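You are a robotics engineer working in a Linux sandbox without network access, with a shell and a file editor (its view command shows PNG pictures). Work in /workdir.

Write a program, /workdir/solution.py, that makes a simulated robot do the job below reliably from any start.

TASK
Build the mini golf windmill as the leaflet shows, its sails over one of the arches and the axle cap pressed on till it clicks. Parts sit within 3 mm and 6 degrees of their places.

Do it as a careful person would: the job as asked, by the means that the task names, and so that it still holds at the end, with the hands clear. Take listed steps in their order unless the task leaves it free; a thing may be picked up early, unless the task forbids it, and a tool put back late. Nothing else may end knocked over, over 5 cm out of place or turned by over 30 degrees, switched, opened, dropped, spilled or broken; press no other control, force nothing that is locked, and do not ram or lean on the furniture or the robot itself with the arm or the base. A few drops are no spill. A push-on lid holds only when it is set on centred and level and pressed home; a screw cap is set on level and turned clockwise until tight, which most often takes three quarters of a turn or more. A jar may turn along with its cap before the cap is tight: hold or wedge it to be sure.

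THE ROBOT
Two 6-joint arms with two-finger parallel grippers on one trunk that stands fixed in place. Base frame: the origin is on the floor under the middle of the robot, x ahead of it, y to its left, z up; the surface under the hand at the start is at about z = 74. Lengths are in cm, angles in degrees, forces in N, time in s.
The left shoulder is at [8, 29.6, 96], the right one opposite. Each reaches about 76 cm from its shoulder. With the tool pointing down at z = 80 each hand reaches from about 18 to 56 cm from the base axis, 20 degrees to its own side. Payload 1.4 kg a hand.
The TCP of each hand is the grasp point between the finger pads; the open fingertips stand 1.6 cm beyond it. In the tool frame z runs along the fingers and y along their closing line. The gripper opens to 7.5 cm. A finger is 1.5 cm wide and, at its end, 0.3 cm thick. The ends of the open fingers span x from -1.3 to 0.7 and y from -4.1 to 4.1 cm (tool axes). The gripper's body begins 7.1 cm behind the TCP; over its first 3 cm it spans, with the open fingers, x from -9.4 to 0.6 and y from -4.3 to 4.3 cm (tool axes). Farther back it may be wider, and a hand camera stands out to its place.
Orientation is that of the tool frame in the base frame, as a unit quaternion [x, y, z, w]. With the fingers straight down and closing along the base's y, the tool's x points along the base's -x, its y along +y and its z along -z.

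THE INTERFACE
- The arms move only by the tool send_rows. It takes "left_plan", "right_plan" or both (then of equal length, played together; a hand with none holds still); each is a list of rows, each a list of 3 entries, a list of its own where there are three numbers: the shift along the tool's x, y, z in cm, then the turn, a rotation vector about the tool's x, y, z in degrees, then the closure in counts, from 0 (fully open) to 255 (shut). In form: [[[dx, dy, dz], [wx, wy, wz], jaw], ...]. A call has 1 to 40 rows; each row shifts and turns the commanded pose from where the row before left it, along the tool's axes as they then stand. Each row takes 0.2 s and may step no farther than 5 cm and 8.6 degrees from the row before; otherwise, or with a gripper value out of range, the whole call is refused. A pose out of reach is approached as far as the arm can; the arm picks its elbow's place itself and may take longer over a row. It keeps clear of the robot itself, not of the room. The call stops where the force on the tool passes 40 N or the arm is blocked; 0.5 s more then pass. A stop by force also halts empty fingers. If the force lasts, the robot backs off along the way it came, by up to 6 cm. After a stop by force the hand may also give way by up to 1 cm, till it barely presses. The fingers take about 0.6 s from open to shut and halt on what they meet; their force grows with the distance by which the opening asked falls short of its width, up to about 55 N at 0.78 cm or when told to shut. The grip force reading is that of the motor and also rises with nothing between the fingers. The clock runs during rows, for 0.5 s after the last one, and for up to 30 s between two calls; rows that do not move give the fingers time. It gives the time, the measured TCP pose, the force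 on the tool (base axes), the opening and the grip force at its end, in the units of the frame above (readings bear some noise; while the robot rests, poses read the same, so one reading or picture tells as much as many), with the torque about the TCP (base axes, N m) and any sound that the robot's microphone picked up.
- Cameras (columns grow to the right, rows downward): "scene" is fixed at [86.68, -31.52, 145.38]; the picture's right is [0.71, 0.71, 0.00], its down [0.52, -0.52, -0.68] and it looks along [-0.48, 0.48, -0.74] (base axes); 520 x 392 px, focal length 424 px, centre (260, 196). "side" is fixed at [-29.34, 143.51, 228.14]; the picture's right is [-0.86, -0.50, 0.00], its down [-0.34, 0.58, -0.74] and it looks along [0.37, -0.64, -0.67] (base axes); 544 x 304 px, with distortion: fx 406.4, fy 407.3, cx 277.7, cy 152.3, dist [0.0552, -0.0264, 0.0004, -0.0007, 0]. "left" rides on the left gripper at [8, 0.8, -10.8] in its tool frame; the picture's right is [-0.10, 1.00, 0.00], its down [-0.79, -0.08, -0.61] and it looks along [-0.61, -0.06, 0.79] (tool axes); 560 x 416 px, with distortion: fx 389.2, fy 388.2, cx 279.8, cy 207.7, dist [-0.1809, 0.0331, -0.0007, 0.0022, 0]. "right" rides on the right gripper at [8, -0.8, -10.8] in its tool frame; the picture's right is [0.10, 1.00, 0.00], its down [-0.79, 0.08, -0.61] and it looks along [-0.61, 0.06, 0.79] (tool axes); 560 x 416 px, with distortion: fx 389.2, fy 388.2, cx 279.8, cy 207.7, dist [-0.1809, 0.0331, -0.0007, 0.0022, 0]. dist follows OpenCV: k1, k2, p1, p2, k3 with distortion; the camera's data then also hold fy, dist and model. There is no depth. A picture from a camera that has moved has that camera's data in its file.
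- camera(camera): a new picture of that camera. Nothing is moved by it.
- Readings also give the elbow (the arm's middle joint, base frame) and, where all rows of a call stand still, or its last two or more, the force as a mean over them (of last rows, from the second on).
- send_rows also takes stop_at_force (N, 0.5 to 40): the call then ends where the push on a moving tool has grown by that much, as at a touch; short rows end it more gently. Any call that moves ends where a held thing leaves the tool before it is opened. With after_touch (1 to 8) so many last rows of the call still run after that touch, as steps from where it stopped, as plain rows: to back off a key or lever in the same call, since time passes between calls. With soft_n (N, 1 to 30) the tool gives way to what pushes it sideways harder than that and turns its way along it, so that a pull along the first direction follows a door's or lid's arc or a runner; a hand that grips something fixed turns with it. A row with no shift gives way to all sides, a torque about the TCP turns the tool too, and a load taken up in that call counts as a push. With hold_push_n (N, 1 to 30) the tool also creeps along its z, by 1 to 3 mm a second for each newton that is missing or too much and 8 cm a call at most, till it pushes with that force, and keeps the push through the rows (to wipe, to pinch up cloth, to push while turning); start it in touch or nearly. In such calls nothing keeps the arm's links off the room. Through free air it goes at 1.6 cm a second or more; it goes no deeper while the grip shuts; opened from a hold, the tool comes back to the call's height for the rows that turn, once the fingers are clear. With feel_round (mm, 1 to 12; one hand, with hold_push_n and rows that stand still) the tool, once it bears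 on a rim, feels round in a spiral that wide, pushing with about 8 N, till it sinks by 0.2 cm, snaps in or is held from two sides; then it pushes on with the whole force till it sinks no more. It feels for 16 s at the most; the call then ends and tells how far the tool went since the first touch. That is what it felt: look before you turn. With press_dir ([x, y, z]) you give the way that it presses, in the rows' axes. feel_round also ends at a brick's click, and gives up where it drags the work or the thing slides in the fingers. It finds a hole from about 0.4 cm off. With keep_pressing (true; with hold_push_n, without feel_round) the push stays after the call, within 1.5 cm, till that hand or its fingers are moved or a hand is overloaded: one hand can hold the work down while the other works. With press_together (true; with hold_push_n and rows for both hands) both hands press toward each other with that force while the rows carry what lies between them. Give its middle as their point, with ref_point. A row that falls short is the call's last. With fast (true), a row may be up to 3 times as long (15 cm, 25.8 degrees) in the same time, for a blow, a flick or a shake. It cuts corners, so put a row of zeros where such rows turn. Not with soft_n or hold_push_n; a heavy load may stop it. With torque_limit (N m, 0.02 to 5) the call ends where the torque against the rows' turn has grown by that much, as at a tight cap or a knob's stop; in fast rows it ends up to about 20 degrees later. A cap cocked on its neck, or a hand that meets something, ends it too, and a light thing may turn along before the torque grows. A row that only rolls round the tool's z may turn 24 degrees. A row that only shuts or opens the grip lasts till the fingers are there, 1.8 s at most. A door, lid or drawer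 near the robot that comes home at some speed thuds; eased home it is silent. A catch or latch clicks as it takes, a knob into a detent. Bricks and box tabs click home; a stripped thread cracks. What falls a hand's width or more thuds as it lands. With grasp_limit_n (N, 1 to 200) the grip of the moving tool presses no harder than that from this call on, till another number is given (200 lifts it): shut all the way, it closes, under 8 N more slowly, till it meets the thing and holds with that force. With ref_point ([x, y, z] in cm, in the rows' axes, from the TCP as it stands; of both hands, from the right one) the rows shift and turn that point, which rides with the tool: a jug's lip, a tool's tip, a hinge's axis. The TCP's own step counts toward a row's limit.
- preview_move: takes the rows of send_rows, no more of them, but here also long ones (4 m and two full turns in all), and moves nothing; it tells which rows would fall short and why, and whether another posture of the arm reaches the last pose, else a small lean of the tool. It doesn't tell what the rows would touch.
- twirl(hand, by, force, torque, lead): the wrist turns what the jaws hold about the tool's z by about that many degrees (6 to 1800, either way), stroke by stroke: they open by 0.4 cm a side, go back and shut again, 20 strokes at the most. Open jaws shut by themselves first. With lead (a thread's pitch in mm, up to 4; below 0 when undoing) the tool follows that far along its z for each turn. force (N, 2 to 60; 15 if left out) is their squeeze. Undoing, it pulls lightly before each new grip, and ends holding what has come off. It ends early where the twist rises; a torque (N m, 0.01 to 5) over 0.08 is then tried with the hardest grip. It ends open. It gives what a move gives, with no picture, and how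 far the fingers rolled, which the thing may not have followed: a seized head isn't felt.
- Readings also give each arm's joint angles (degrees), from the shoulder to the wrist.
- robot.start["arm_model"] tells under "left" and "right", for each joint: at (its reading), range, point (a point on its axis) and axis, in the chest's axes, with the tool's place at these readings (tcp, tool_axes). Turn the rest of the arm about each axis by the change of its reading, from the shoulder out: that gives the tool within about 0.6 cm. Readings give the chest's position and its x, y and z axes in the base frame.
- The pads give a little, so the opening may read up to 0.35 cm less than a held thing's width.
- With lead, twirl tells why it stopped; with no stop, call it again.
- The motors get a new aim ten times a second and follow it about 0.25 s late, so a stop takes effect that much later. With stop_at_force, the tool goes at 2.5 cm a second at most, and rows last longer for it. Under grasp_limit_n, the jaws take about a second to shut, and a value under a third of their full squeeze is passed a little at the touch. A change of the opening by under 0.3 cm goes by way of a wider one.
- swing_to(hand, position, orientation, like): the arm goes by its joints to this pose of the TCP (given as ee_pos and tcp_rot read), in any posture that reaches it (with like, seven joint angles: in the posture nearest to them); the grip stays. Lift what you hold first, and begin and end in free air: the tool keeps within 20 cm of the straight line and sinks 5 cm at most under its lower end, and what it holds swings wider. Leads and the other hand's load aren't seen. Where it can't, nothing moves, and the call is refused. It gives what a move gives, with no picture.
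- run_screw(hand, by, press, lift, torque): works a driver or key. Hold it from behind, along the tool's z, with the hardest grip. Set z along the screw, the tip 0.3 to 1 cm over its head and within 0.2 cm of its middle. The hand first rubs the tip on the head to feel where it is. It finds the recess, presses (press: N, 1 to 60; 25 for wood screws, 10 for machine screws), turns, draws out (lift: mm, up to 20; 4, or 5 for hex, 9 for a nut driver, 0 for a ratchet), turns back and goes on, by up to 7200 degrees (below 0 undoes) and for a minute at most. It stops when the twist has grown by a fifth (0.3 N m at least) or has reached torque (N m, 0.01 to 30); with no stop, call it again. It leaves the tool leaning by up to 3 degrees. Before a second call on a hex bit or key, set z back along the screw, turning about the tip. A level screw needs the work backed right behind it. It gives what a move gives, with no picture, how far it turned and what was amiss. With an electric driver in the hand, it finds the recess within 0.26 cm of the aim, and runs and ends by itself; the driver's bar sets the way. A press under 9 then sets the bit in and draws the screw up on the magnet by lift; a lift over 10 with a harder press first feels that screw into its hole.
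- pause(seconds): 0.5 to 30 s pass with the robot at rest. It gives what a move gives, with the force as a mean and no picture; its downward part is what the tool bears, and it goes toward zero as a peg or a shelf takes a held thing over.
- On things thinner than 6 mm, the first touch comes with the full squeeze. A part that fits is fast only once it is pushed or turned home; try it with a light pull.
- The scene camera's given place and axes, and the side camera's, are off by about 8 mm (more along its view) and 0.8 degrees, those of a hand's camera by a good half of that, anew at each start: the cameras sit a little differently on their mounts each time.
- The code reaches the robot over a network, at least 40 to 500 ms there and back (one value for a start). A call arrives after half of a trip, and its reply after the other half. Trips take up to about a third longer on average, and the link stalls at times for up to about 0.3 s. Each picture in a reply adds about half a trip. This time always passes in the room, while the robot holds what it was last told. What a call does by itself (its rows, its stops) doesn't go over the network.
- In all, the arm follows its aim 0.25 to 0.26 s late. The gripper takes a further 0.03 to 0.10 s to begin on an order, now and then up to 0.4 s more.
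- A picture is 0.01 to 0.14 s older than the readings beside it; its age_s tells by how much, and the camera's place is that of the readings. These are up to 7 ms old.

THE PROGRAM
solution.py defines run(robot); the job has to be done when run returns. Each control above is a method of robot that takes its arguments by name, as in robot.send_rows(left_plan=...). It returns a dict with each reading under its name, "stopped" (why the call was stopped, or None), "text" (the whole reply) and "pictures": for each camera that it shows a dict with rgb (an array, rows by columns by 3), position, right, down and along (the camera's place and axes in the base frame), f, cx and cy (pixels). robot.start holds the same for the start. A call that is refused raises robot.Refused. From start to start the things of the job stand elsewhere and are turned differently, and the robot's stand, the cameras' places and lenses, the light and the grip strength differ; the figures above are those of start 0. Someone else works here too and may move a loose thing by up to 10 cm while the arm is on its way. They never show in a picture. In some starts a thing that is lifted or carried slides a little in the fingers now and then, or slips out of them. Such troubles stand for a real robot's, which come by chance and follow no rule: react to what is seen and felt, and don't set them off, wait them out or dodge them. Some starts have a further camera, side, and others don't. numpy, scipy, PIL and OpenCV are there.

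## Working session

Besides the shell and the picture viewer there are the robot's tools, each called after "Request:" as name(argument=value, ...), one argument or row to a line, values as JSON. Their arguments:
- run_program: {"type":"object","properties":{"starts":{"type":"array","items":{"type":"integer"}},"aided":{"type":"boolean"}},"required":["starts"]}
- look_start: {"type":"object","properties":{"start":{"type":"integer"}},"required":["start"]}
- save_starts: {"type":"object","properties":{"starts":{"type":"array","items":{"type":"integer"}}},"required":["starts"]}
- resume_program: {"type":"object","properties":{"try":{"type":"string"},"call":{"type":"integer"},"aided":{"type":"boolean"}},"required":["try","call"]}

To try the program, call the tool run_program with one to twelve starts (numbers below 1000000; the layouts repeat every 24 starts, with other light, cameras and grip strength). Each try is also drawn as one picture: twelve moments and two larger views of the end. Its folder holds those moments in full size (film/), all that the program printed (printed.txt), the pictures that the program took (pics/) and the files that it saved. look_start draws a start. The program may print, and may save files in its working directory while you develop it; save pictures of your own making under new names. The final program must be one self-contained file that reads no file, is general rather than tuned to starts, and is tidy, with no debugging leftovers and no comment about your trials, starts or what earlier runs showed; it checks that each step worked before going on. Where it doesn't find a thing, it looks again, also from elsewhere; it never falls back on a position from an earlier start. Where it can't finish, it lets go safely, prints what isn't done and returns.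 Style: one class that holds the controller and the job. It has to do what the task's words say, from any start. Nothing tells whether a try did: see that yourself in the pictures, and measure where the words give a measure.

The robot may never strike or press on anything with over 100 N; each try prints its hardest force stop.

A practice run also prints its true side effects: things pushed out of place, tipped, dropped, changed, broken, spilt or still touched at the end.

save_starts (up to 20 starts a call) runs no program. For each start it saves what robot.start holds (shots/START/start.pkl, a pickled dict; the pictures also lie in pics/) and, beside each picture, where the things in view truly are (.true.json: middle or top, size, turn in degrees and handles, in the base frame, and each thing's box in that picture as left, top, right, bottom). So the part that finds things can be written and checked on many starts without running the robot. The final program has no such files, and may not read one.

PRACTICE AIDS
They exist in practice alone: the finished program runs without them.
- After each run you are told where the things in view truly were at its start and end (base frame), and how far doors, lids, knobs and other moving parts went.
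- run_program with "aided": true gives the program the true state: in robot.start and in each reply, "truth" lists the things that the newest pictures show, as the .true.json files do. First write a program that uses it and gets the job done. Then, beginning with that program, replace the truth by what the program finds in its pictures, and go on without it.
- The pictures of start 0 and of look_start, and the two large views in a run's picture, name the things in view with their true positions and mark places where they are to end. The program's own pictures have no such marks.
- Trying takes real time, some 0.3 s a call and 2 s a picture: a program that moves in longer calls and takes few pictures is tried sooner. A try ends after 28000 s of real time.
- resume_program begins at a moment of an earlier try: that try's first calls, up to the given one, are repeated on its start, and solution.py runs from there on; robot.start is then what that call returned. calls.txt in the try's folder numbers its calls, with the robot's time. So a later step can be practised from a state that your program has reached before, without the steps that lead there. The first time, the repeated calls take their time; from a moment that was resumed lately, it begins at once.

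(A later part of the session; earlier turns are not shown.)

```bash
cd /workdir; cat src/i_job.py
```

```text
    def search(self, part):
        """Looks for a part: where it was and on its way to its seat first, then everywhere."""
        (seats, way), last, part.lost = self.seats(part), part.T, True
        hints = [T for T in (last, part.origin) if T is not None]
        if part.origin is not None:
            hints += list(shifted(self.goal_of(part)[0], np.outer(np.arange(0, part.gates[0] + 0.5), -way)))
        if last is not None:
            spot = last[:3, 3] * [1, 1, 0.6]
            arm = min(self.arms.values(), key=lambda arm: norm(apply(arm.base, arm.links[0]) - spot))
            self.withdraw(self.other(arm))
            views = []
            for direction in self.rng.normal([[-0.1, -0.6, 1], [-0.8, 0, 1], [-0.1, 0.6, 1]], 0.12):
                with contextlib.suppress(Trouble):
                    views += self.look_at(arm, spot, direction)
            if views:
                self.detect(part, views, hints, spot[:2], (16, 16))
        if part.lost:
            self.detect(part, self.scan(lean=0.3), hints)
        if part.lost:
            raise Trouble(f"the {part.name} is nowhere to be seen")
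        part.steady = last is not None and norm(gap(part.T, last)[:3]) < 0.5
        self.log("FOUND", part.name, part.T[:3, 3], part.steady, self.misfit(part), lvl=0)  #dbg

    # ------------------------------------------------------------ picking up

    def reach_costs(self, arm, tools, widths, hulls, back):
        """The cost of standing at each of the tool poses, and of coming there from `back`."""
        q, before = joints_for(arm, tools), joints_for(arm, shifted(tools, back))
        cost = strain(arm, q) + 0.5 * strain(arm, before)
        for width in np.unique(widths):
            some = np.isfinite(cost) & (widths == width)
            if some.any():
                room, bulk = np.minimum(clearance(arm, q[some], width, hulls),
                                        clearance(arm, before[some], width, hulls))
                heap = clearance(arm, q[some], width, self.clutter())[1]
                cost[some] += np.where(room < 0, np.inf, np.exp(-bulk.clip(0) / 0.6) + 0.3 * (1 - heap).clip(0))
        return cost

    def seat_of(self, part):
        """Where the part is to end. What goes onto the plain walls follows their top edges."""
        seat = self.bodies[part.on].T @ part.seat
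        if part.kind in ("arched wall", "deck"):
            base, first, second = (apply(body.T, WALL_HEIGHT * Z) for body in [self.base] + self.parts[:2])
            return shifted(seat, (first + second) / 2 - base)
        return seat

    def seats(self, part):
        """The equal poses that the part may make for, and the way in which it goes there."""
        seat = self.seat_of(part)
        return seat @ (part.slant if self.holder(part) else pose()) @ part.ends, -seat[:3, 2]

    def seat_costs(self, arm, part, grasps, widths):
        """The cost of fitting the part: by the way it is let go, by end pose and by grasp."""
        seat, hulls = self.seat_of(part), self.obstacles(part)
        return np.array([cost + self.reach_costs(arm, (seat @ pose(short * Z) @ slant @ part.ends)[:, None] @ grasps,
                                                 widths + 1.2, hulls, seat[:3, 2] * (part.gates[0] + 2 - short))
                         for short, slant, cost in part.releases])

    def onward_costs(self, part):
        """For each arm, the cost of fitting the part once it is held in each grasp of each twin:
        by that arm itself, or by handing it over."""
        direct = {name: self.seat_costs(arm, part, part.grasps, part.widths).min((0, 1)) + part.costs
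                  for name, arm in self.arms.items()}
        costs, grasps = {}, part.twins[:, None] @ part.grasps
        for name, arm in self.arms.items():
            costs[name], taker = np.tile(direct[name], (len(grasps), 1)), direct[self.other(arm).name]
            good = np.argsort(taker)[:max(1, (taker < taker.min() + 1.5).sum())]
            for i in good[::len(good) // 8 + 1]:
                room = hands_apart(grasps, part.widths, part.grasps[i], part.widths[i])
                costs[name] = np.minimum(costs[name], HAND_OVER + taker[i] + part.costs + crowding(room))
        return costs

    def way_up(self, part):
        """The way out of the part's place: straight up, unless its seat or the robot's stand is near."""
        if self.is_engaged(part):
            return -self.seats(part)[1]
        room = distance(part.T[:3, 3] * [1, 1, 0] + 7 * Z, hulls_of(self.stand))
        return unit(Z + X * np.clip(1 - room / 4.5, 0, 0.8))

    def plan_grasp(self, part):
        """The arm and the grasp that suit both the part's place and its seat best."""
        options, grasps, onward = [], part.twins[:, None] @ part.grasps, self.onward_costs(part)
        for arm in self.arms.values():
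            pick = self.reach_costs(arm, shifted(part.T, 0.15 * Z) @ grasps, part.widths + 2, self.obstacles(part),
                                    4.5 * self.way_up(part))
            eyes = apply(part.T @ grasps, [arm.mount[:3, 3]]).reshape(-1, 3)
            cost = pick + onward[arm.name] + 0.4 * screened(eyes, part.T[:3, 3], hulls_of(self.stand)).reshape(pick.shape)
            twin, i = np.unravel_index(cost.argmin(), cost.shape)
            options.append((cost.min(), arm, grasps[twin, i], part.widths[i]))
            self.log("plan", part.name, arm.name, "%.2f = %.2f + %.2f" % (cost.min(), pick[twin, i], onward[arm.name][twin, i]), "best %.2f %.2f" % (pick.min(), onward[arm.name].min()), apply(part.grasps[i], PAD), part.grasps[i][:3, 2])  #dbg
        cost, *choice = min(options, key=lambda option: option[0])
        if not np.isfinite(cost):
            raise Trouble(f"no hand can take the {part.name} to its place")
        return choice

    def confirm(self, arm, part):
        """Measures anew the part that the hand is about to take."""
        for cameras in ([arm.name], [*self.arms, *self.fixed]):
            part.cov = part.cov + spread([0.2, 0.2, 0.05], [0.5, 0.5, 2])
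            self.look(*cameras, seek=[part])
            self.log("confirm", part.name, "%.2f/%d" % (part.share, part.expected), part.T[:3, 3], self.tru(part))  #dbg
            if part.steady or (part.share > 0.65 and part.expected > 12):
                return
        raise Trouble(f"the {part.name} isn't seen where it was")

    def close_on(self, arm, part, grasp, width):
        """Shuts the fingers on the part. Gives its pose in the tool's frame."""
        grip = inv(arm.tool) @ part.T
        self.grip(arm, 0, grasp_limit_n=SQUEEZE[part.kind])
        self.log("gripped", arm.width, self.reply[arm.name + "_finger_force"], dg(gap(grip, inv(grasp))))  #dbg
        if max(0.3, width - 0.45) < arm.width < width + 0.3:
            return nudge(inv(grasp), gap(grip, inv(grasp)) * [1, 0, 1, 0, 1, 0])
        self.grip(arm, width + 2)
        raise Trouble(f"the fingers missed the {part.name}")

    def pick_up(self, part):
        """Takes hold of the part, and lifts it unless it is already on its way into its seat."""
        arm, grasp, width = self.plan_grasp(part)
        tool, lift = part.T @ grasp, self.way_up(part)
        up = unit(across(lift, tool[:3, 1]))
        above = 1.5 + (apply(part.T, part.shape.points) @ up).max() - (apply(tool, FINGER_TIP) @ up).min()
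        self.withdraw(self.other(arm))
        self.open(arm, width + 2)
        self.travel(arm, joints_for(arm, shifted(tool, above * up)))
        for height, step in ((0.7, 0.5), (0, 0.25)):
            self.confirm(arm, part)
            if not self.creep(arm, shifted(part.T @ grasp, height * up), PAD, -up, step):
                self.relax(arm)
                if norm(gap(part.T @ grasp, arm.tool)[:3]) > 0.5:
                    raise Trouble(f"the fingers met something on their way to the {part.name}")
        arm.grip = self.close_on(arm, part, grasp, width)
        arm.held, arm.way_out, part.steady = part, lift, False
        if not self.is_engaged(part):
            part.origin = part.T
            self.glide(arm, shifted(arm.tool, 4.5 * lift), speed=2.5)
        return arm

    def plan_meeting(self, giver, part):
        """A posture in which to offer the held part, and the grasp with which the other hand takes it."""
        taker, grasps = self.other(giver), (part.twins[:, None] @ part.grasps).reshape(-1, 4, 4)
        widths = np.tile(part.widths, len(part.twins))
        cost = self.onward_costs(part)[taker.name].ravel()
        cost += crowding(hands_apart(grasps, widths, inv(giver.grip), giver.width))
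        some = np.argsort(cost + self.rng.random(len(cost)))[:150]
        turns = Rotation.random(3000, random_state=self.rng).as_matrix()
        offers = solve(giver, pose(self.rng.normal([38, 0, 2], [4, 7, 4], (3000, 3)), turns))
        offers = offers[strain(giver, offers) < 0.4]
        offers = offers[clearance(giver, offers, OPENING, self.obstacles(), self.load(giver))[0] > 3]
        tools = (tool_at(giver, offers) @ giver.grip)[:, None] @ grasps[some]
        q = joints_for(taker, np.array([tools, tools @ pose(-5 * Z)]))
        total = cost[some] + strain(taker, q).sum(0) + strain(giver, offers)[:, None]
        for i, k in zip(*np.unravel_index(np.argsort(total, axis=None)[:300], total.shape)):
            hulls = self.obstacles() + arm_hulls(giver, offers[i], giver.width)
            if np.isfinite(total[i, k]) and clearance(taker, q[:, i, k], widths[some[k]] + 2, hulls)[1].min() > 1:
                self.log("MEET", part.name, total[i, k], offers[i] / DEGREE, q[0, i, k] / DEGREE, apply(grasps[some[k]], PAD), lvl=0)  #dbg
                return offers[i], grasps[some[k]], widths[some[k]]
        raise Trouble(f"the {part.name} lies badly in the fingers")

    def hand_over(self, giver, part):
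        taker = self.other(giver)
        offer, grasp, width = self.plan_meeting(giver, part)
        self.withdraw(taker)
        self.travel(giver, offer)
        self.open(taker, width + 2)
        self.travel(taker, joints_for(taker, part.T @ grasp @ pose(-5 * Z)))
        for short, step in ((2.8, 0.5), (0.7, 0.4), (0, 0.25)):
            self.measure(giver, part)
            tool = part.T @ grasp @ pose(-short * Z)
            if not self.creep(taker, tool, PAD, tool[:3, 2], step):
                raise Trouble(f"the fingers met something on their way to the {part.name}")
        taker.grip = self.close_on(taker, part, grasp, width)
        giver.held, giver.way_out, taker.held = None, -giver.tool[:3, 2], part
        self.let_go(giver)
        return taker

    # ------------------------------------------------------------ fitting

    def goal_of(self, part):
        """Of the equal poses in which the part may end, the nearest to its present one."""
        seats, way = self.seats(part)
        goal = seats[norm(gap(seats, part.T)[:, 3:], axis=1).argmin()]
        return goal @ pose(R=rot(Z * part.round * rotvec(inv(goal) @ part.T))), way

    def misfit(self, part):
        """How far the part's leading end is before its seat and beside its way, and its tilt."""
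        goal, way = self.goal_of(part)
        d = gap(part.T @ pose(part.tip), goal @ pose(part.tip))
        return np.array([-d[:3] @ way, norm(across(d[:3], way)), norm(d[3:]) / DEGREE])

    def is_engaged(self, part):
        return (self.misfit(part) < [part.gates[0] + 0.3, 1, 20]).all()

    def is_seated(self, part):
        return (self.misfit(part) < [0.25, 0.3, 5]).all()

    def choose_end(self, arm, part):
        """Settles how the held part will be let go. Gives the pose to make for, and the cost."""
        cost = self.seat_costs(arm, part, inv(arm.grip)[None], arm.width)
        release, end, _ = np.unravel_index(cost.argmin(), cost.shape)
        part.short, part.slant, _ = part.releases[release]
        self.log("end", part.name, cost.min((1, 2)))  #dbg
        return self.seats(part)[0][end], cost.min()

    def carry(self, arm, part):
        """Brings the part before its seat. Gives the arm that then holds it."""
        for hand_overs in range(4):
            end, cost = self.choose_end(arm, part)
            if self.is_engaged(part):
                return arm
            if cost < HAND_OVER + 3 + hand_overs:
                tool = shifted(end @ inv(arm.grip), -self.seats(part)[1] * (part.gates[0] + 2))
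                self.withdraw(self.other(arm))
                self.travel(arm, joints_for(arm, tool))
                return arm
            arm = self.hand_over(arm, part)
        raise Trouble(f"the {part.name} lies badly in the fingers")

    def watch(self, arm, part, stray):
        """Sets the other hand's camera where it sees from the side how the part goes in, or from
        somewhat elsewhere if it is to `stray`."""
        (goal, way), other = self.goal_of(part), self.other(arm)
        tool = shifted(goal, -way * part.short) @ inv(arm.grip)
        target = apply(goal, part.tip) - way * min(part.gates[0] + 1, 6)
        side = unit(np.cross(way, apply(tool, arm.mount[:3, 3]) - target))
        side = unit(side + 0.6 * stray * unit(across(self.rng.normal(size=3), side)))
        posture = np.where(np.isfinite(joints_for(arm, tool)).all(), joints_for(arm, tool), arm.q)
        self.open(other)
        self.travel(other, self.viewpoint(other, target, lambda back: 3 * (1 - abs(back @ side)),
                                          avoid=arm_hulls(arm, posture, arm.width)))
        self.log("observer", other.name, unit((other.tool @ other.mount)[:3, 3] - target), "side", side)  #dbg
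        self.save(part.name + " again" * bool(stray))  #dbg
        return self.measure(arm, part)

    def measure(self, arm, part):
        """Measures the held part and its seat with both hands' cameras."""
        grip, support = arm.grip, self.bodies[part.on]
        for doubt in (1, 4):
            part.cov = doubt ** 2 * spread([0.35, 0.15 / doubt, 0.35], [1, 2, 1], arm.tool)
            yielding = support.kind == "head" or doubt > 1
            sway = doubt * spread([0.3, 0.1, 0.1], [0.4, 0.8, 1]) if yielding else spread(0.06, 0.2)
            support.cov = support.cov + sway
            self.look(*self.arms, seek=[part] + [support] * yielding)
            self.log("measure", part.name, "%.2f/%d %.2f/%d" % (part.share, part.expected, support.share, support.expected), dg(gap(part.T @ pose(part.tip), self.goal_of(part)[0] @ pose(part.tip))), "slid", dg(gap(arm.grip, grip)), "on", support.T[:3, 3], self.tru(part))  #dbg
            if part.share > 0.6 and support.share > (0.65 if doubt == 1 else 0.5):
                return self.misfit(part)
            arm.grip = grip
        raise Trouble(f"the {part.name} or its seat isn't seen where it should be")

    def advance(self, arm, part, depth, aside=0.0, **pace):
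        """Brings the held part to this distance from its seat, and measures it there."""
        goal, way = self.goal_of(part)
        tool = shifted(goal, aside - way * depth) @ inv(arm.grip)
        if self.misfit(part)[0] < depth - 0.3:
            self.creep(arm, tool, apply(arm.grip, part.tip), -way, step=0.3)
            arm.way_out = -way
        elif not self.creep(arm, tool, apply(arm.grip, part.tip), way, **pace):
            self.relax(arm)
        return self.measure(arm, part)

    def thread(self, arm, part, gate):
        """Leads the held part into the opening that lies this far from its seat."""
        way = self.seats(part)[1]
        for attempt in range(5):
            aside = np.clip(0.07 * (attempt - 1), 0, 0.15) * unit(across(self.rng.normal(size=3), way))
            if self.advance(arm, part, gate + 0.7, aside, step=0.3)[2] > 2:
                self.glide(arm, shifted(self.goal_of(part)[0], -way * (gate + 0.9)) @ inv(arm.grip), speed=1)
                self.measure(arm, part)
            lined_up = any(self.advance(arm, part, gate + 0.25, aside, step=0.15, within=0.05)[1]
                           < allowed + norm(aside) for allowed in (0.08, 0.11, 0.2))
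            if lined_up and self.advance(arm, part, gate - 0.6, aside, step=0.45, steer=0.4)[0] < gate - 0.3:
                return
            self.log("RETRY", part.name, gate, self.misfit(part), lvl=0)  #dbg
            self.advance(arm, part, gate + 1.5)
            if attempt % 2 == 0:
                self.watch(arm, part, stray=True)
        raise Trouble(f"the {part.name} doesn't find its way in")

    def skew(self):
        """The turn about the tower that would bring the axle straight over the arch."""
        return rotvec(inv(self.bodies["head"].T) @ self.base.T)[2]

    def straighten(self, arm, part):
        """Turns the head straight by the held part on its axle."""
        head = self.bodies[part.on]
        for allowed in (1.3, 1.8):
            if abs(self.skew()) > allowed * DEGREE:
                self.log("STRAIGHTEN", part.name, self.skew() / DEGREE)  #dbg
                move = head.T @ pose(R=rot(Z * self.skew())) @ inv(head.T)
                for body in [head] + self.riders(head):
                    body.T = move @ body.T
                self.creep(arm, move @ arm.tool, apply(arm.grip, part.tip), self.seats(part)[1], within=0.06)
                self.measure(arm, part)

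    def relax(self, arm):
        """Lets the command fall back to where the arm is, so that it no longer presses."""
        self.send(arm, np.linspace(arm.command, arm.motors, 3)[1:])

    @staticmethod
    def push(arm, force):
        """By how much each command has to lead so that the fingertips press with this force."""
        return jacobian(arm, arm.q, apply(arm.tool, PAD))[:3].T @ force / 100 / STIFFNESS

    def press(self, arm, way):
        """Presses for a moment."""
        self.send(arm, arm.command + np.outer([0.5, 1, 1, 1, 0.5, 0], self.push(arm, way * SEATING_FORCE)))

    def touch(self, arms, tools, width, way, body):
        """Brings one of the hands, along the way, to the best of these tool poses on the body."""
        options = []
        for arm in arms:
            other = self.other(arm)
            hulls = self.obstacles(body) + (arm_hulls(other, other.q, other.width) if other.held else [])
            cost = self.reach_costs(arm, body.T @ np.array([t[0] for t in tools]), width, hulls, -2 * way)
            cost += [t[2] for t in tools]
            options.append((cost.min(), arm, tools[cost.argmin()][0]))
        cost, arm, tool = min(options, key=lambda option: option[0])
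        self.log("touch", body.name, arm.name, cost, tool[:3, 2])  #dbg
        if not np.isfinite(cost):
            raise Trouble(f"no hand can bear on the {body.name}")
        if not self.other(arm).held:
            self.withdraw(self.other(arm))
        self.open(arm, width)
        self.travel(arm, joints_for(arm, shifted(body.T @ tool, -2 * way)))
        self.look(*self.arms)
        self.creep(arm, body.T @ tool, PAD, way, step=0.25)
        return arm

    def squeeze(self, arm, helper, way):
        """Presses both hands toward each other, ever harder till a sound is heard, and eases off."""
        line = unit(apply(helper.tool, PAD) - apply(arm.tool, PAD))
        start = arm.tool[:3, 3]
        for force in range(3, 61, 3):
            self.send(arm, arm.command + np.outer([1.5, 3], self.push(arm, line)),
                      helper, helper.command + np.outer([1.5, 3], self.push(helper, -line)))
            self.log("squeeze", force, arm.force, helper.force, arm.tool[:3, 3], helper.tool[:3, 3])  #dbg
            if self.clicked or -arm.force @ way > 28 or norm(arm.tool[:3, 3] - start) > 0.6 + 0.02 * force:
                break
        for _ in range(2):
            self.send(arm, np.linspace(arm.command, arm.motors, 4)[1:],
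                      helper, np.linspace(helper.command, helper.motors, 4)[1:])
            self.log("squeeze", 0, arm.force, helper.force, arm.tool[:3, 3], helper.tool[:3, 3])  #dbg

    def click_on(self, arm, cap):
        """Presses the cap home while the other hand's shut fingers back the head, and lets it go."""
        head, helper = self.bodies[cap.on], self.other(arm)
        if not self.clicked:
            self.straighten(arm, cap)
            way = self.seats(cap)[1]
            self.touch([helper], backstops(helper.side), 0, -way, head)
            self.creep(arm, shifted(self.goal_of(cap)[0], -0.2 * way) @ inv(arm.grip), PAD, way, steer=0.3)
            self.squeeze(arm, helper, way)
            self.back_off(helper)
            if not self.clicked:
                raise Trouble("the cap didn't click")
            self.watch(arm, cap, stray=False)
        self.straighten(arm, cap)
        self.let_go(arm)
        cap.T = self.goal_of(cap)[0]

    def let_go(self, arm):
        arm.held = None
        self.grip(arm, arm.width + 1.2)
        self.back_off(arm)

    def back_off(self, arm):
        """Draws the hand back the way it came, until it has room."""
        if not arm.in_step:
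            self.get_in_step(arm)
        way, arm.way_out = arm.way_out, None
        if way is not None:
            tools = shifted(arm.tool, np.outer(np.arange(12), way))
            q = joints_for(arm, tools)
            count = 1 + np.isfinite(strain(arm, q[1:])).cumprod().sum()
            if count > 1:
                other = self.other(arm)
                hulls = self.obstacles() + arm_hulls(other, other.q, other.width)
                room = clearance(arm, q[:count], arm.width, hulls, self.load(arm))[0]
                if room[0] < 1.5:
                    self.glide(arm, tools[room.clip(None, 1.5).argmax()])

    def sits_well(self, part, doubt):
        """Measures a part that was let go, from other sides too if it doesn't seem to be in its place."""
        part.cov = spread([0.1, 0.1, doubt], [1, 1, 2], part.T)
        self.look(*self.arms, seek=[part])
        self.log("sits", part.name, "%.2f/%d" % (part.share, part.expected), self.misfit(part), self.tru(part))  #dbg
        if part.share < 0.6 or not self.is_seated(part):
            self.search(part)
        return self.is_seated(part)

    def push_home(self, arm, part):
        """Lowers the threaded part into its seat, presses it down and lets it go."""
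        if self.advance(arm, part, part.short, step=0.3, steer=0.3)[0] > part.gates[-1] - 0.3:
            raise Trouble(f"the {part.name} hasn't gone in")
        goal, way = self.goal_of(part)
        if not part.short:
            self.press(arm, way)
        self.let_go(arm)
        if part.short:
            part.T = shifted(goal, -way * part.short / 2)

    def slide_on(self, arm, part):
        """Hangs the threaded part on the axle and pushes it along loose, so that it can't jam."""
        depth = part.gates[0] - 1.2
        if self.misfit(part)[0] > depth and self.advance(arm, part, depth, 0.05 * Z, steer=0.3)[0] > depth + 0.3:
            raise Trouble(f"the {part.name} hasn't gone onto the axle")
        self.straighten(arm, part)
        (goal, way), tips = self.goal_of(part), apply(arm.tool, FINGER_TIP * (X + Z))
        back = goal[:3, 3] - way * part.shape.points[:, 2].max()
        tool = shifted(arm.tool, back - tips[(tips @ way).argmax()])
        arm.held = None
        self.grip(arm, arm.width + 1.2)
        self.creep(arm, shifted(tool, -way * (self.misfit(part)[0] + 0.6)), PAD, -way, within=0.1)
        self.grip(arm, 1.5)
        self.creep(arm, shifted(tool, 0.1 * way), PAD, way, steer=0.4)
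        part.T = goal
        self.back_off(arm)

    def insert(self, arm, part):
        """Fits the held part and lets it go. True if it then sits in its place."""
        arm = self.carry(arm, part)
        misfit = self.watch(arm, part, stray=self.setbacks > 0)
        for gate in part.gates:
            if (misfit > [gate - 0.3, 0.3, 3]).any() and not self.clicked:
                self.thread(arm, part, gate)
        finish = self.click_on if part.kind == "cap" else self.slide_on if part.on == "head" else self.push_home
        finish(arm, part)
        return self.sits_well(part, 0.2 + part.short / 2)

    def is_finished(self, part):
        return self.is_seated(part) and (part.kind != "cap" or (self.clicked and abs(self.skew()) < 2.2 * DEGREE))

    def install(self, part):
        """One step of the leaflet, from whatever state an earlier attempt has left."""
        self.read(self.robot.pause(seconds=1.5))
        arm = self.holder(part)
        if arm and arm.width < 0.25:
            arm.held = None
        elif arm and self.setbacks == 3:
            self.put_back(arm)
        if not self.holder(part) and (part.lost or self.setbacks):
            self.search(part)
        if self.holder(part) or not self.is_finished(part):
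            if not self.insert(self.holder(part) or self.pick_up(part), part) and part.kind == "arched wall":
                self.tamp(part)
            if not self.is_finished(part):
                raise Trouble(f"the {part.name} doesn't sit as it should")
        if part.on != "head":  # of its equal poses, the one from which the next part's seat is counted
            part.T = part.T @ inv(self.goal_of(part)[0]) @ self.seats(part)[0][0]
        part.done = True
        self.log("RESULT", part.name, self.misfit(part), self.tru(part))  #dbg
        self.save(part.name + " done")  #dbg

    def tamp(self, part):
        """Pushes an arched wall home with the fingertips, if it has got stuck in its slots."""
        if (self.misfit(part) > [part.gates[-1], 0.8, 10]).any():
            return
        goal, way = self.goal_of(part)
        tools = pinches(WALL_HEIGHT * Z, Y, 4, np.arange(0, 41, 10), floor=WALL_HEIGHT)
        arm = self.touch(self.arms.values(), tools, 4, way, part)
        self.log("TAMP", self.misfit(part), lvl=0)  #dbg
        self.creep(arm, goal @ inv(part.T) @ arm.tool, PAD, way, step=0.3, steer=0.3)
        self.press(arm, way)
        part.T = goal
        self.back_off(arm)
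        self.sits_well(part, 0.5)

    def put_back(self, arm):
        """Leaves the held part where it is if its seat bears it, and else where it came from."""
        part = arm.held
        if self.misfit(part)[0] > part.gates[0] - 0.5 or not self.is_engaged(part):
            tools = shifted(part.origin @ inv(arm.grip), np.outer([4.5, 0], Z))
            self.withdraw(self.other(arm))
            self.travel(arm, joints_for(arm, tools[0]))
            self.look(arm.name)
            self.creep(arm, tools[1], PAD, -Z)
        self.relax(arm)
        self.let_go(arm)

    def persist(self, attempts, step, *arguments):
        """Carries out a step, and again if something goes wrong. False if it never worked."""
        for self.setbacks in range(attempts):
            try:
                step(*arguments)
                return True
            except (Trouble, self.robot.Refused) as trouble:
                print(f"Setback: {trouble}")
                self.log("TROUBLE", trouble)  #dbg
                self.save("trouble %d" % _L.n)  #dbg
        return False

    def build(self):
        """Goes through the leaflet as far as it can, and leaves the hands empty and clear."""
        if self.persist(3, self.survey):
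            for part in self.parts:
                if not part.done and not self.persist(7, self.install, part):
                    break
        for arm in self.arms.values():
            if arm.held:
                self.persist(3, self.put_back, arm)
        for arm in self.arms.values():
            self.persist(3, self.withdraw, arm)
        missing = [part.name for part in self.parts if not part.done]
        print(f"Not done: {', '.join(missing)}." if missing else "The windmill is built.")


def run(robot):
    WindmillBuilder(robot).build()
```

```bash
cd /workdir; cat src/g_parts.py src/f_see.py
```

```text
# ---------------------------------------------------------------- the leaflet's steps

SQUEEZE = {"plain wall": 30, "arched wall": 30, "deck": 30, "tube": 8, "head": 12, "spacer": 12,
           "sails": 15, "cap": 20}  # N
AT_REST = spread(0.05, 0.4)  # how well the pose of an undisturbed thing is known
# How much a thing may shift (cm) and turn (degrees) unnoticed between two looks, in its own axes.
PLAY = {"base": ([0.03, 0.03, 0.003], [0.02, 0.02, 0.3]), "tube": (0.03, [0.3, 0.3, 0]),
        "head": (0.03, [0.3, 0.3, 0.8]), "sails": (0.05, [0.8, 0.8, 1.5])}
SEATING_FORCE = 6  # N
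HAND_OVER = 4.0  # the cost of passing a part from hand to hand


def spins(count):
    return pose(R=turn(Z, np.arange(count) * 360 / count))


def pinches(point, closing, width, tilts, cost=0.0, floor=None, down=-Z):
    """Grasps of a point along the closing line, the fingers tilted about that line: the tool's
    pose in the part's frame, the width and a cost. With `floor`, the fingertips reach that level."""
    grasps = []
    for z, y in itertools.product(turn(closing, np.array(tilts)) @ down, (closing, -closing)):
        R = axes_of(np.cross(y, z), y, z)
        T = pose(point - R @ PAD, R)
        if floor is not None:
            T = shifted(T, down * (floor * down[2] - (apply(T, FINGER_TIP) @ down).max()))
        grasps.append((T, width, cost))
    return grasps


def backstops(side):
    """Poses of the shut fingers behind the head's back edge on this side, level with the axle."""
    tools = []
    for angle in (0, 10, 20):
        normal = turn(Z, side * angle) @ X
        point = np.array([2.5, side * 2.48, AXLE_Z]) + 0.68 * normal
        tools += pinches(point, normal, 0, np.arange(-100, 101, 10), 0.01 * abs(angle - 5))
    return [(T @ pose(0.8 * Z), width, cost) for T, width, cost in tools if T[1, 2] * side < -0.75]


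def make_body(name, kind, T=None, **fields):
    return Record(name=name, kind=kind, shape=SHAPES[kind], T=T, cov=AT_REST, share=0.0, expected=0.0,
                  riders=[], lost=T is None, **{"on": None, "done": False, **fields})


def make_part(name, kind, grasps, twins, rests, on, seat, gates, tip, rack=None):
    """A part that goes, along its own -z, to `seat` in the frame of the body `on`.

    `twins` are the turns that leave it the same, `rests` the ways it can lie loose, `gates` the
    distances from the seat at which it has to find an opening, `tip` the level of its leading end,
    and `rack` its place in the board's racks, if it has one.
    """
    fitting = [(T, width, cost + 0.6 * min(1, 1 + T[2, 2])) for T, width, cost in grasps
               if distance(apply(T, hand_cloud(width + 0.5)[0]), SHAPES[kind].hulls).min() > 0.05]
    poses, widths, costs = map(np.array, zip(*fitting))
    # An arched wall slides home by itself, so an arm at the end of its reach may let it go short of
    # its seat, and leaning toward the robot as far as the slots allow.
    early = [(1.2, 0, 0.7), (2.2, 3, 1.1), (2.7, 6.5, 1.6), (3.1, 10, 2.3)]
    releases = [(0, 0, 0)] + early * (kind == "arched wall")
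    return make_body(name, kind, None if rack is None else pose(rack), grasps=poses, widths=widths,
                     costs=costs, twins=twins, round=len(twins) > 2, rests=rests, on=on, seat=seat,
                     ends=spins(24) if kind == "sails" else twins,
                     gates=gates, tip=Z * tip, origin=None, steady=False, short=0, slant=pose(),
                     releases=[(short, pose(4 * Z, turn(Y, -lean)) @ pose(-4 * Z), cost)
                               for short, lean, cost in releases])


def make_kit():
    """The robot's stand, the board, the base, and the parts in the leaflet's order."""
    all_round, steep = np.arange(-180, 180, 10), np.arange(-60, 61, 10)
    flips = pose(R=turn(X, np.array([0, 180])))
    either_end = (flips[:, None] @ spins(24)).reshape(-1, 4, 4)
    on_side, upside_down = turn(X, 90), turn(X, 180)
    plain = [grasp for x, z, cost in [(0, 6.2, 0), (1.8, 6.2, 0.1), (4, 6.4, 0.4), (3.6, 2.5, 0.3)]
             for grasp in pinches([x, 0, z], Y, 0.6, all_round, cost)]
    arched = [grasp for y, z, cost in [(0, 6.4, 0), (0, 6.9, 0.2), (2.2, 6.9, 0.3), (4.9, 6.7, 0.7)]
              for grasp in pinches([0, y, z], X, 0.6, np.arange(-111, 112, 3), cost)]
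    arched += pinches([0, 4.5, 3], X, 0.6, all_round, 0.3)
    deck = [grasp for R in turn(Z, np.arange(0, 180, 15))
            for grasp in pinches([0, 0, 2], R @ Y, 3.78, steep, floor=0.85)]
    tube = [grasp for z in (1, 2.6) for grasp in pinches([0, 0, z], Y, 4.5, np.arange(0, 101, 10))]
    head = pinches([0, 0, 1.9], Y, 4.96, np.arange(-180, 180, 3))
    spacer = pinches([0, 0, 0], Y, 2.4, np.arange(0, 61, 10), floor=-0.5)
    sails = [grasp for R in turn(Z, np.array([47, 57]))  # the hand's camera looks between two sails
             for grasp in pinches([0, 0, 1], R @ Y, 2.8, np.arange(0, 41, 10), floor=0.8)]
    cap = pinches([0, 0, 1], Y, 2.8, np.arange(0, 41, 10), floor=0.3)

    def on_axle(x):
        return pose([AXLE_ROOT - x, 0, AXLE_Z], turn(Y, -90))

    return [
        make_body("stand", "stand"),
        make_body("board", "board", pose()),
        make_body("base", "base", pose(BASE_ON_BOARD), rests=[EYE], round=False, done=True),
        make_part("first plain wall", "plain wall", plain, spins(2), [on_side], "base",
                  pose(-Y * WALL_Y), [1.1], -1.1, rack=(8, 17, 2.2)),
        make_part("second plain wall", "plain wall", plain, spins(2), [on_side], "base",
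                  pose(Y * WALL_Y), [1.1], -1.1, rack=(8, 23, 2.2)),
        make_part("first arched wall", "arched wall", arched, spins(2), [turn(Y, 90)], "base",
                  pose(X * ARCH_X), [7.5, 3.75], 0, rack=(-4.5, 20, 1)),
        make_part("second arched wall", "arched wall", arched, spins(2), [turn(Y, 90)], "base",
                  pose(-X * ARCH_X), [7.5, 3.75], 0, rack=(-10.5, 20, 1)),
        make_part("deck", "deck", deck, spins(2), [EYE], "base",
                  pose(Z * WALL_HEIGHT), [1.2], 0),
        make_part("tube", "tube", tube, either_end, [EYE, on_side], "deck",
                  pose(Z * 5.1), [2.2], -4.5),
        make_part("head", "head", head, spins(1), [on_side, on_side.T], "tube",
                  pose(Z * 4.5), [2.0], -2.0, rack=(-7.5, 1.5, 3.1)),
        make_part("spacer", "spacer", spacer, either_end, [EYE, on_side], "head",
                  on_axle(0.8), [4.6], -0.8),
        make_part("sails", "sails", sails, spins(4), [EYE, upside_down], "head",
                  on_axle(1.6), [3.0], 0),
        make_part("cap", "cap", cap, spins(24), [EYE, on_side], "head",
                  on_axle(3.6), [1.0], 0),
    ]


# ---------------------------------------------------------------- seeing

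SCAN_STEP = 0.5  # pixels


def camera_pose(picture):
    return pose(picture["position"], axes_of(picture["right"], picture["down"], picture["along"]))


def make_view(name, picture, cast):
    """A picture with its camera's pose, the covariance of that pose and what screens its sight."""
    rgb = np.asarray(picture["rgb"], np.float32)
    red, green, blue = np.log(rgb + 12).transpose(2, 0, 1)
    tones = np.dstack([red - green, blue - green, np.log(rgb.mean(2) + 12)]) - cast
    return Record(name=name, size=np.array(rgb.shape[1::-1]), level=np.sqrt(rgb + 20),
                  tones=tones.astype(np.float32), dist=np.array(picture.get("dist", np.zeros(5))),
                  focal=np.array([picture["f"], picture.get("fy", picture["f"])]),
                  centre=np.array([picture["cx"], picture["cy"]]) - 0.5,
                  T=camera_pose(picture), cov=spread(0.9, 0.7), screens=[])


def project(view, points):
    x, y, depth = np.moveaxis((points - view.T[:3, 3]) @ view.T[:3, :3], -1, 0)
    x, y = x / np.maximum(depth, 0.01), y / np.maximum(depth, 0.01)
    k1, k2, p1, p2, k3 = view.dist
    r2 = np.minimum(x * x + y * y, 1.5)
    k = 1 + r2 * (k1 + r2 * (k2 + r2 * k3)) + np.clip(2 * p1 * y + 2 * p2 * x, -0.1, 0.1)
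    return np.stack([x * k + p2 * r2, y * k + p1 * r2], -1) * view.focal + view.centre


def sample(image, pixels):
    flat = np.clip(pixels, -9, 3000).astype(np.float32).reshape(-1, 2)
    padded = np.resize(flat, (len(flat) // 1000 + 1, 1000, 2))
    values = cv2.remap(image, padded, None, cv2.INTER_LINEAR)
    return values.reshape(-1, 3)[:len(flat)].reshape(pixels.shape[:-1] + (3,))


def shows(view, pixels):
    u, v = pixels[..., 0], pixels[..., 1]
    return (u > 3) & (v > 3) & (u < view.size[0] - 4) & (v < view.size[1] - 4)


def sees(view, points, bodies):
    """Which of the points are in the picture, hidden neither by the bodies nor by the robot."""
    seen = shows(view, project(view, points))
    for body in bodies:
        back = inv(body.T)
        local, eye = apply(back, points), apply(back, view.T[:3, 3])
        for solid in body.shape.solids:
            seen[seen] = ~hides(solid, local[seen], eye)
    seen[seen] = ~screened(apply(inv(view.T), points[seen]), np.zeros(3), view.screens)
    return seen


def outline_of(shape, T, eye):
    """The edge points of a shape that face the eye, with the colours to expect on both sides."""
    to_eye = unit(apply(inv(T), eye) - shape.points)
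    facing = np.einsum("nij,nj->ni", shape.normals, to_eye)
    crease = (facing > 0).all(1)
    i = np.flatnonzero((facing > 0).any(1) & ~(crease & (shape.only_outline | (facing.min(1) < 0.15))))
    sideways = np.cross(shape.tangents[i], to_eye[i])
    side = np.einsum("nkj,nj->nk", shape.inwards[i], sideways)
    colours = [np.where((facing[i] > 0.1) & (side * sign > 0), shape.colours[i], 0).max(1)
               for sign in (-1, 1)]
    return (apply(T, shape.points[i]), shape.tangents[i] @ T[:3, :3].T, sideways @ T[:3, :3].T,
            np.stack(colours, 1), shape.lengths[i], shape.edge[i])


def find_edges(view, bodies, others, reach):
    """The bodies' edge points that the view should show, and the picture's edges near each."""
    rows = [outline_of(body.shape, body.T, view.T[:3, 3]) for body in bodies]
    columns = [np.concatenate(column) for column in zip(*rows)]
    columns.append(np.repeat(np.arange(len(rows)), [len(row[0]) for row in rows]))
    seen = sees(view, columns[0], bodies + [b for b in others if b not in bodies])
    points, tangents, _, colours, lengths, edge, body = (column[seen] for column in columns)
    pixels = project(view, points)
    slope = np.stack([project(view, points + 1e-3 * e) - pixels for e in EYE], 2) / 1e-3
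    along = np.einsum("nij,nj->ni", slope, tangents)
    normal = unit(along) @ [[0, 1], [-1, 0]]
    bins = int(np.ceil(reach / SCAN_STEP)) + 4
    steps = np.arange(-bins, bins + 1) * SCAN_STEP
    line = pixels[:, None] + steps[:, None] * normal[:, None]
    level, tones = (sum(sample(image, line + k * unit(along)[:, None]) for k in (-1.2, 0, 1.2)) / 3
                    for image in (view.level, view.tones))
    change = ndimage.gaussian_filter1d(level, 1.3, axis=1, order=1) / SCAN_STEP
    grey = change.mean(2, keepdims=True)
    size = np.sqrt(grey[..., 0] ** 2 + 1.5 * ((change - grey) ** 2).sum(2))
    before, here, after = size[:, 3:-5], size[:, 4:-4], size[:, 5:-3]
    peak = (here > before) & (here >= after) & (here > 0.1) & shows(view, line[:, 4:-4])
    strength = peak * here ** 2 / (here ** 2 + 0.2 ** 2)
    for colour, beside in zip(colours.T, (tones[:, :-8], tones[:, 8:])):
        strength = strength * np.minimum(1, 0.05 + 1.6 * likeness(beside, colour[:, None]))
    place = steps[4:-4] + SCAN_STEP / 2 * (before - after) / np.minimum(before - 2 * here + after, -1e-9)
    best = np.argsort(-strength, axis=1)[:, :5]
    strength = np.take_along_axis(strength, best, 1)
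    return Record(points=points, pixels=pixels, body=body, edge=edge + 10000 * body,
                  gain=np.einsum("ni,nij->nj", normal, slope), strength=strength,
                  weight=np.minimum(norm(along, axis=1) * lengths / 6, 1.5),
                  offset=np.where(strength > 0, np.take_along_axis(place, best, 1), 999.0))


def edge_terms(edges, T):
    """Pixels that each edge point moves along its normal for a nudge of the pose T."""
    return np.c_[edges.gain, np.cross(edges.points - T[:3, 3], edges.gain)]


def joined(sets):
    return Record(**{key: np.concatenate([vars(s)[key] for s in sets]) for key in vars(sets[0])},
                  view=np.repeat(np.arange(len(sets)), [len(s.points) for s in sets]))


def match(offset, strength, moved, width):
    """For points moved so far along their normals: the edge that suits each best, and how well."""
    suits = strength / (1 + ((offset - moved[..., None]) / width) ** 2) ** 2
    best = suits.argmax(-1)[..., None]
    return (np.take_along_axis(np.broadcast_to(offset, suits.shape), best, -1)[..., 0],
            np.take_along_axis(suits, best, -1)[..., 0])


def best_nudge(J, edges, mean, cov, tries=200):
    """Searches the whole prior for the nudge that lays most points on edges of the picture."""
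    rng = np.random.default_rng(0)
    share = np.minimum(1, edges.weight * 300 / edges.weight.sum()) + 1e-9
    some = rng.random(len(J)) < share
    J, offset, strength = J[some], edges.offset[some], edges.strength[some]
    weight = (edges.weight / share)[some]
    d, P = np.tile(mean, (tries, 1)), np.tile(cov, (tries, 1, 1))
    chance = weight * strength.max(1) + 1e-9
    for _ in range(12):
        i = rng.choice(len(J), tries, p=chance / chance.sum())
        PJ = np.einsum("hij,hj->hi", P, J[i])
        variance = (PJ * J[i]).sum(1) + 1.0
        miss = offset[i] - (J[i] * d).sum(1)[:, None]
        odds = strength[i] ** 2 * np.exp(-0.5 * miss ** 2 / variance[:, None])
        odds = np.c_[odds, np.full(tries, 0.02)]
        k = (np.log(odds + 1e-30) + rng.gumbel(size=odds.shape)).argmax(1)
        gain = PJ / variance[:, None] * (k < offset.shape[1])[:, None]
        d += gain * miss[np.arange(tries), k % offset.shape[1]][:, None]
        P -= gain[:, :, None] * PJ[:, None]
    d[0] = 0
    info = inv(cov)
    outer = (J[:, :, None] * J[:, None]).reshape(len(J), -1)
    for width, keep in ((4.0, tries // 4), (3.0, tries // 8), (2.0, tries // 8), (2.0, 1)):
        aim, suits = match(offset, strength, d @ J.T, width)
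        score = suits @ weight - 0.5 * (((d - mean) @ info) * (d - mean)).sum(1)
        top = np.argsort(-score)[:keep]
        w = suits[top] * weight
        d = np.linalg.solve((w @ outer).reshape(-1, 6, 6) + info,
                            ((w * aim[top]) @ J + info @ mean)[..., None])[..., 0]
    return d[0]


def lock(thing, views, bodies, others):
    """Moves a view, or a body with its riders, within its covariance to where the edges roughly agree."""
    prior, sign = thing.T, -1 if thing in views else 1
    edges = joined([find_edges(view, bodies, others, 1) for view in views])
    if edges.weight.sum() < 4:
        return
    J = edge_terms(edges, thing.T)
    doubt = np.sqrt(((J @ thing.cov) * J).sum(1))
    doubts = [np.percentile(np.r_[0, doubt[edges.view == i]], 80) for i in range(len(views))]
    for factor, limit in ((2.5, 60), (0.7, 16)):
        if factor * max(doubts) > 3:
            edges = joined([find_edges(view, bodies, others, np.clip(factor * doubt, 3, limit))
                            for view, doubt in zip(views, doubts)])
            if edges.weight.sum() >= 4:
                J = sign * edge_terms(edges, thing.T)
                move = nudge(thing.T, best_nudge(J, edges, gap(prior, thing.T), thing.cov)) @ inv(thing.T)
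                for moved in bodies if sign > 0 else views:
                    moved.T = move @ moved.T


def fit(views, bodies, others=(), seek=()):
    """Moves the views and the bodies within their covariances until the bodies' edges lie on those
    in the pictures, and narrows the covariances. The things in `seek` may be many pixels off.
    Notes on each thing how much of its edges was to be `expected` and what `share` was found."""
    things = views + bodies
    priors = [thing.T for thing in things]
    for thing in seek:
        if thing in views:
            lock(thing, [thing], [b for b in bodies if b not in seek], bodies + list(others))
        else:
            lock(thing, views, [thing] + thing.riders, bodies + list(others))
    info = block_diag(*[inv(thing.cov) for thing in things])
    for widths in ((3.0, 2.0, 2.0), (1.5, 1.2, 1.2)):
        edges = joined([find_edges(view, bodies, others, 4) for view in views])
        own = np.c_[edges.view[:, None] == range(len(views)), edges.body[:, None] == range(len(bodies))]
        J = np.hstack([edge_terms(edges, thing.T) * own[:, [i]] * (-1 if i < len(views) else 1)
                       for i, thing in enumerate(things)])
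        group = np.unique(edges.edge * len(views) + edges.view, return_inverse=True)[1]
        pull = info @ np.concatenate([gap(prior, thing.T) for prior, thing in zip(priors, things)])
        d = np.zeros(len(pull))
        for width in widths:
            aim, suits = match(edges.offset, edges.strength, J @ d, width)
            # The points of one edge share their error, so a long edge counts less than its length.
            w = suits * edges.weight
            w = w / (0.4 ** 2 + 0.25 ** 2 * np.bincount(group, w)[group])
            cov = inv(info + (J.T * w) @ J)
            d = cov @ (pull + (w * aim) @ J)
        for thing, step in zip(things, d.reshape(-1, 6)):
            thing.T = nudge(thing.T, step)
    found = edges.weight * (match(edges.offset, edges.strength, J @ d, 1.5)[1] > 0.15)
    for i, thing in enumerate(things):
        thing.cov = cov[6 * i:6 * i + 6, 6 * i:6 * i + 6]
        thing.expected = edges.weight @ own[:, i]
        thing.share = found @ own[:, i] / (thing.expected + 1e-6)


def resemblance(view, shape, R, spots, margin):
    """How much the picture looks like the shape, turned by R, at each of the spots: 0 to 1."""
    scores = np.zeros(len(spots))
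    tiles = np.floor(spots[:, :2] / 16) @ [1, 100]
    for tile in np.unique(tiles):
        here = np.flatnonzero(tiles == tile)
        T = pose(spots[here].mean(0), R)
        points, _, sideways, colours, lengths, _ = outline_of(shape, T, view.T[:3, 3])
        local, eye = apply(inv(T), points), apply(inv(T), view.T[:3, 3])
        weight = lengths * norm(sideways, axis=1)
        for solid in shape.solids:
            weight = weight * ~hides(solid, local, eye)
        count = int(np.clip(weight.sum() / 4, 32, 120))
        i = np.searchsorted(weight.cumsum(), (np.arange(count) + 0.5) / count * weight.sum())
        pairs = (points[i] - T[:3, 3])[:, None] + unit(sideways[i])[:, None] * [[-margin], [margin]]
        pixels = project(view, spots[here, None, None] + pairs)
        tones = sample(view.tones, pixels)
        contrast = (tones[:, :, 0] - tones[:, :, 1]) ** 2 @ [3, 3, 1]
        alike = (likeness(tones, colours[i]) * shows(view, pixels)).prod(2)
        scores[here] = (alike * contrast / (contrast + 0.05)).mean(1)
    return scores
```

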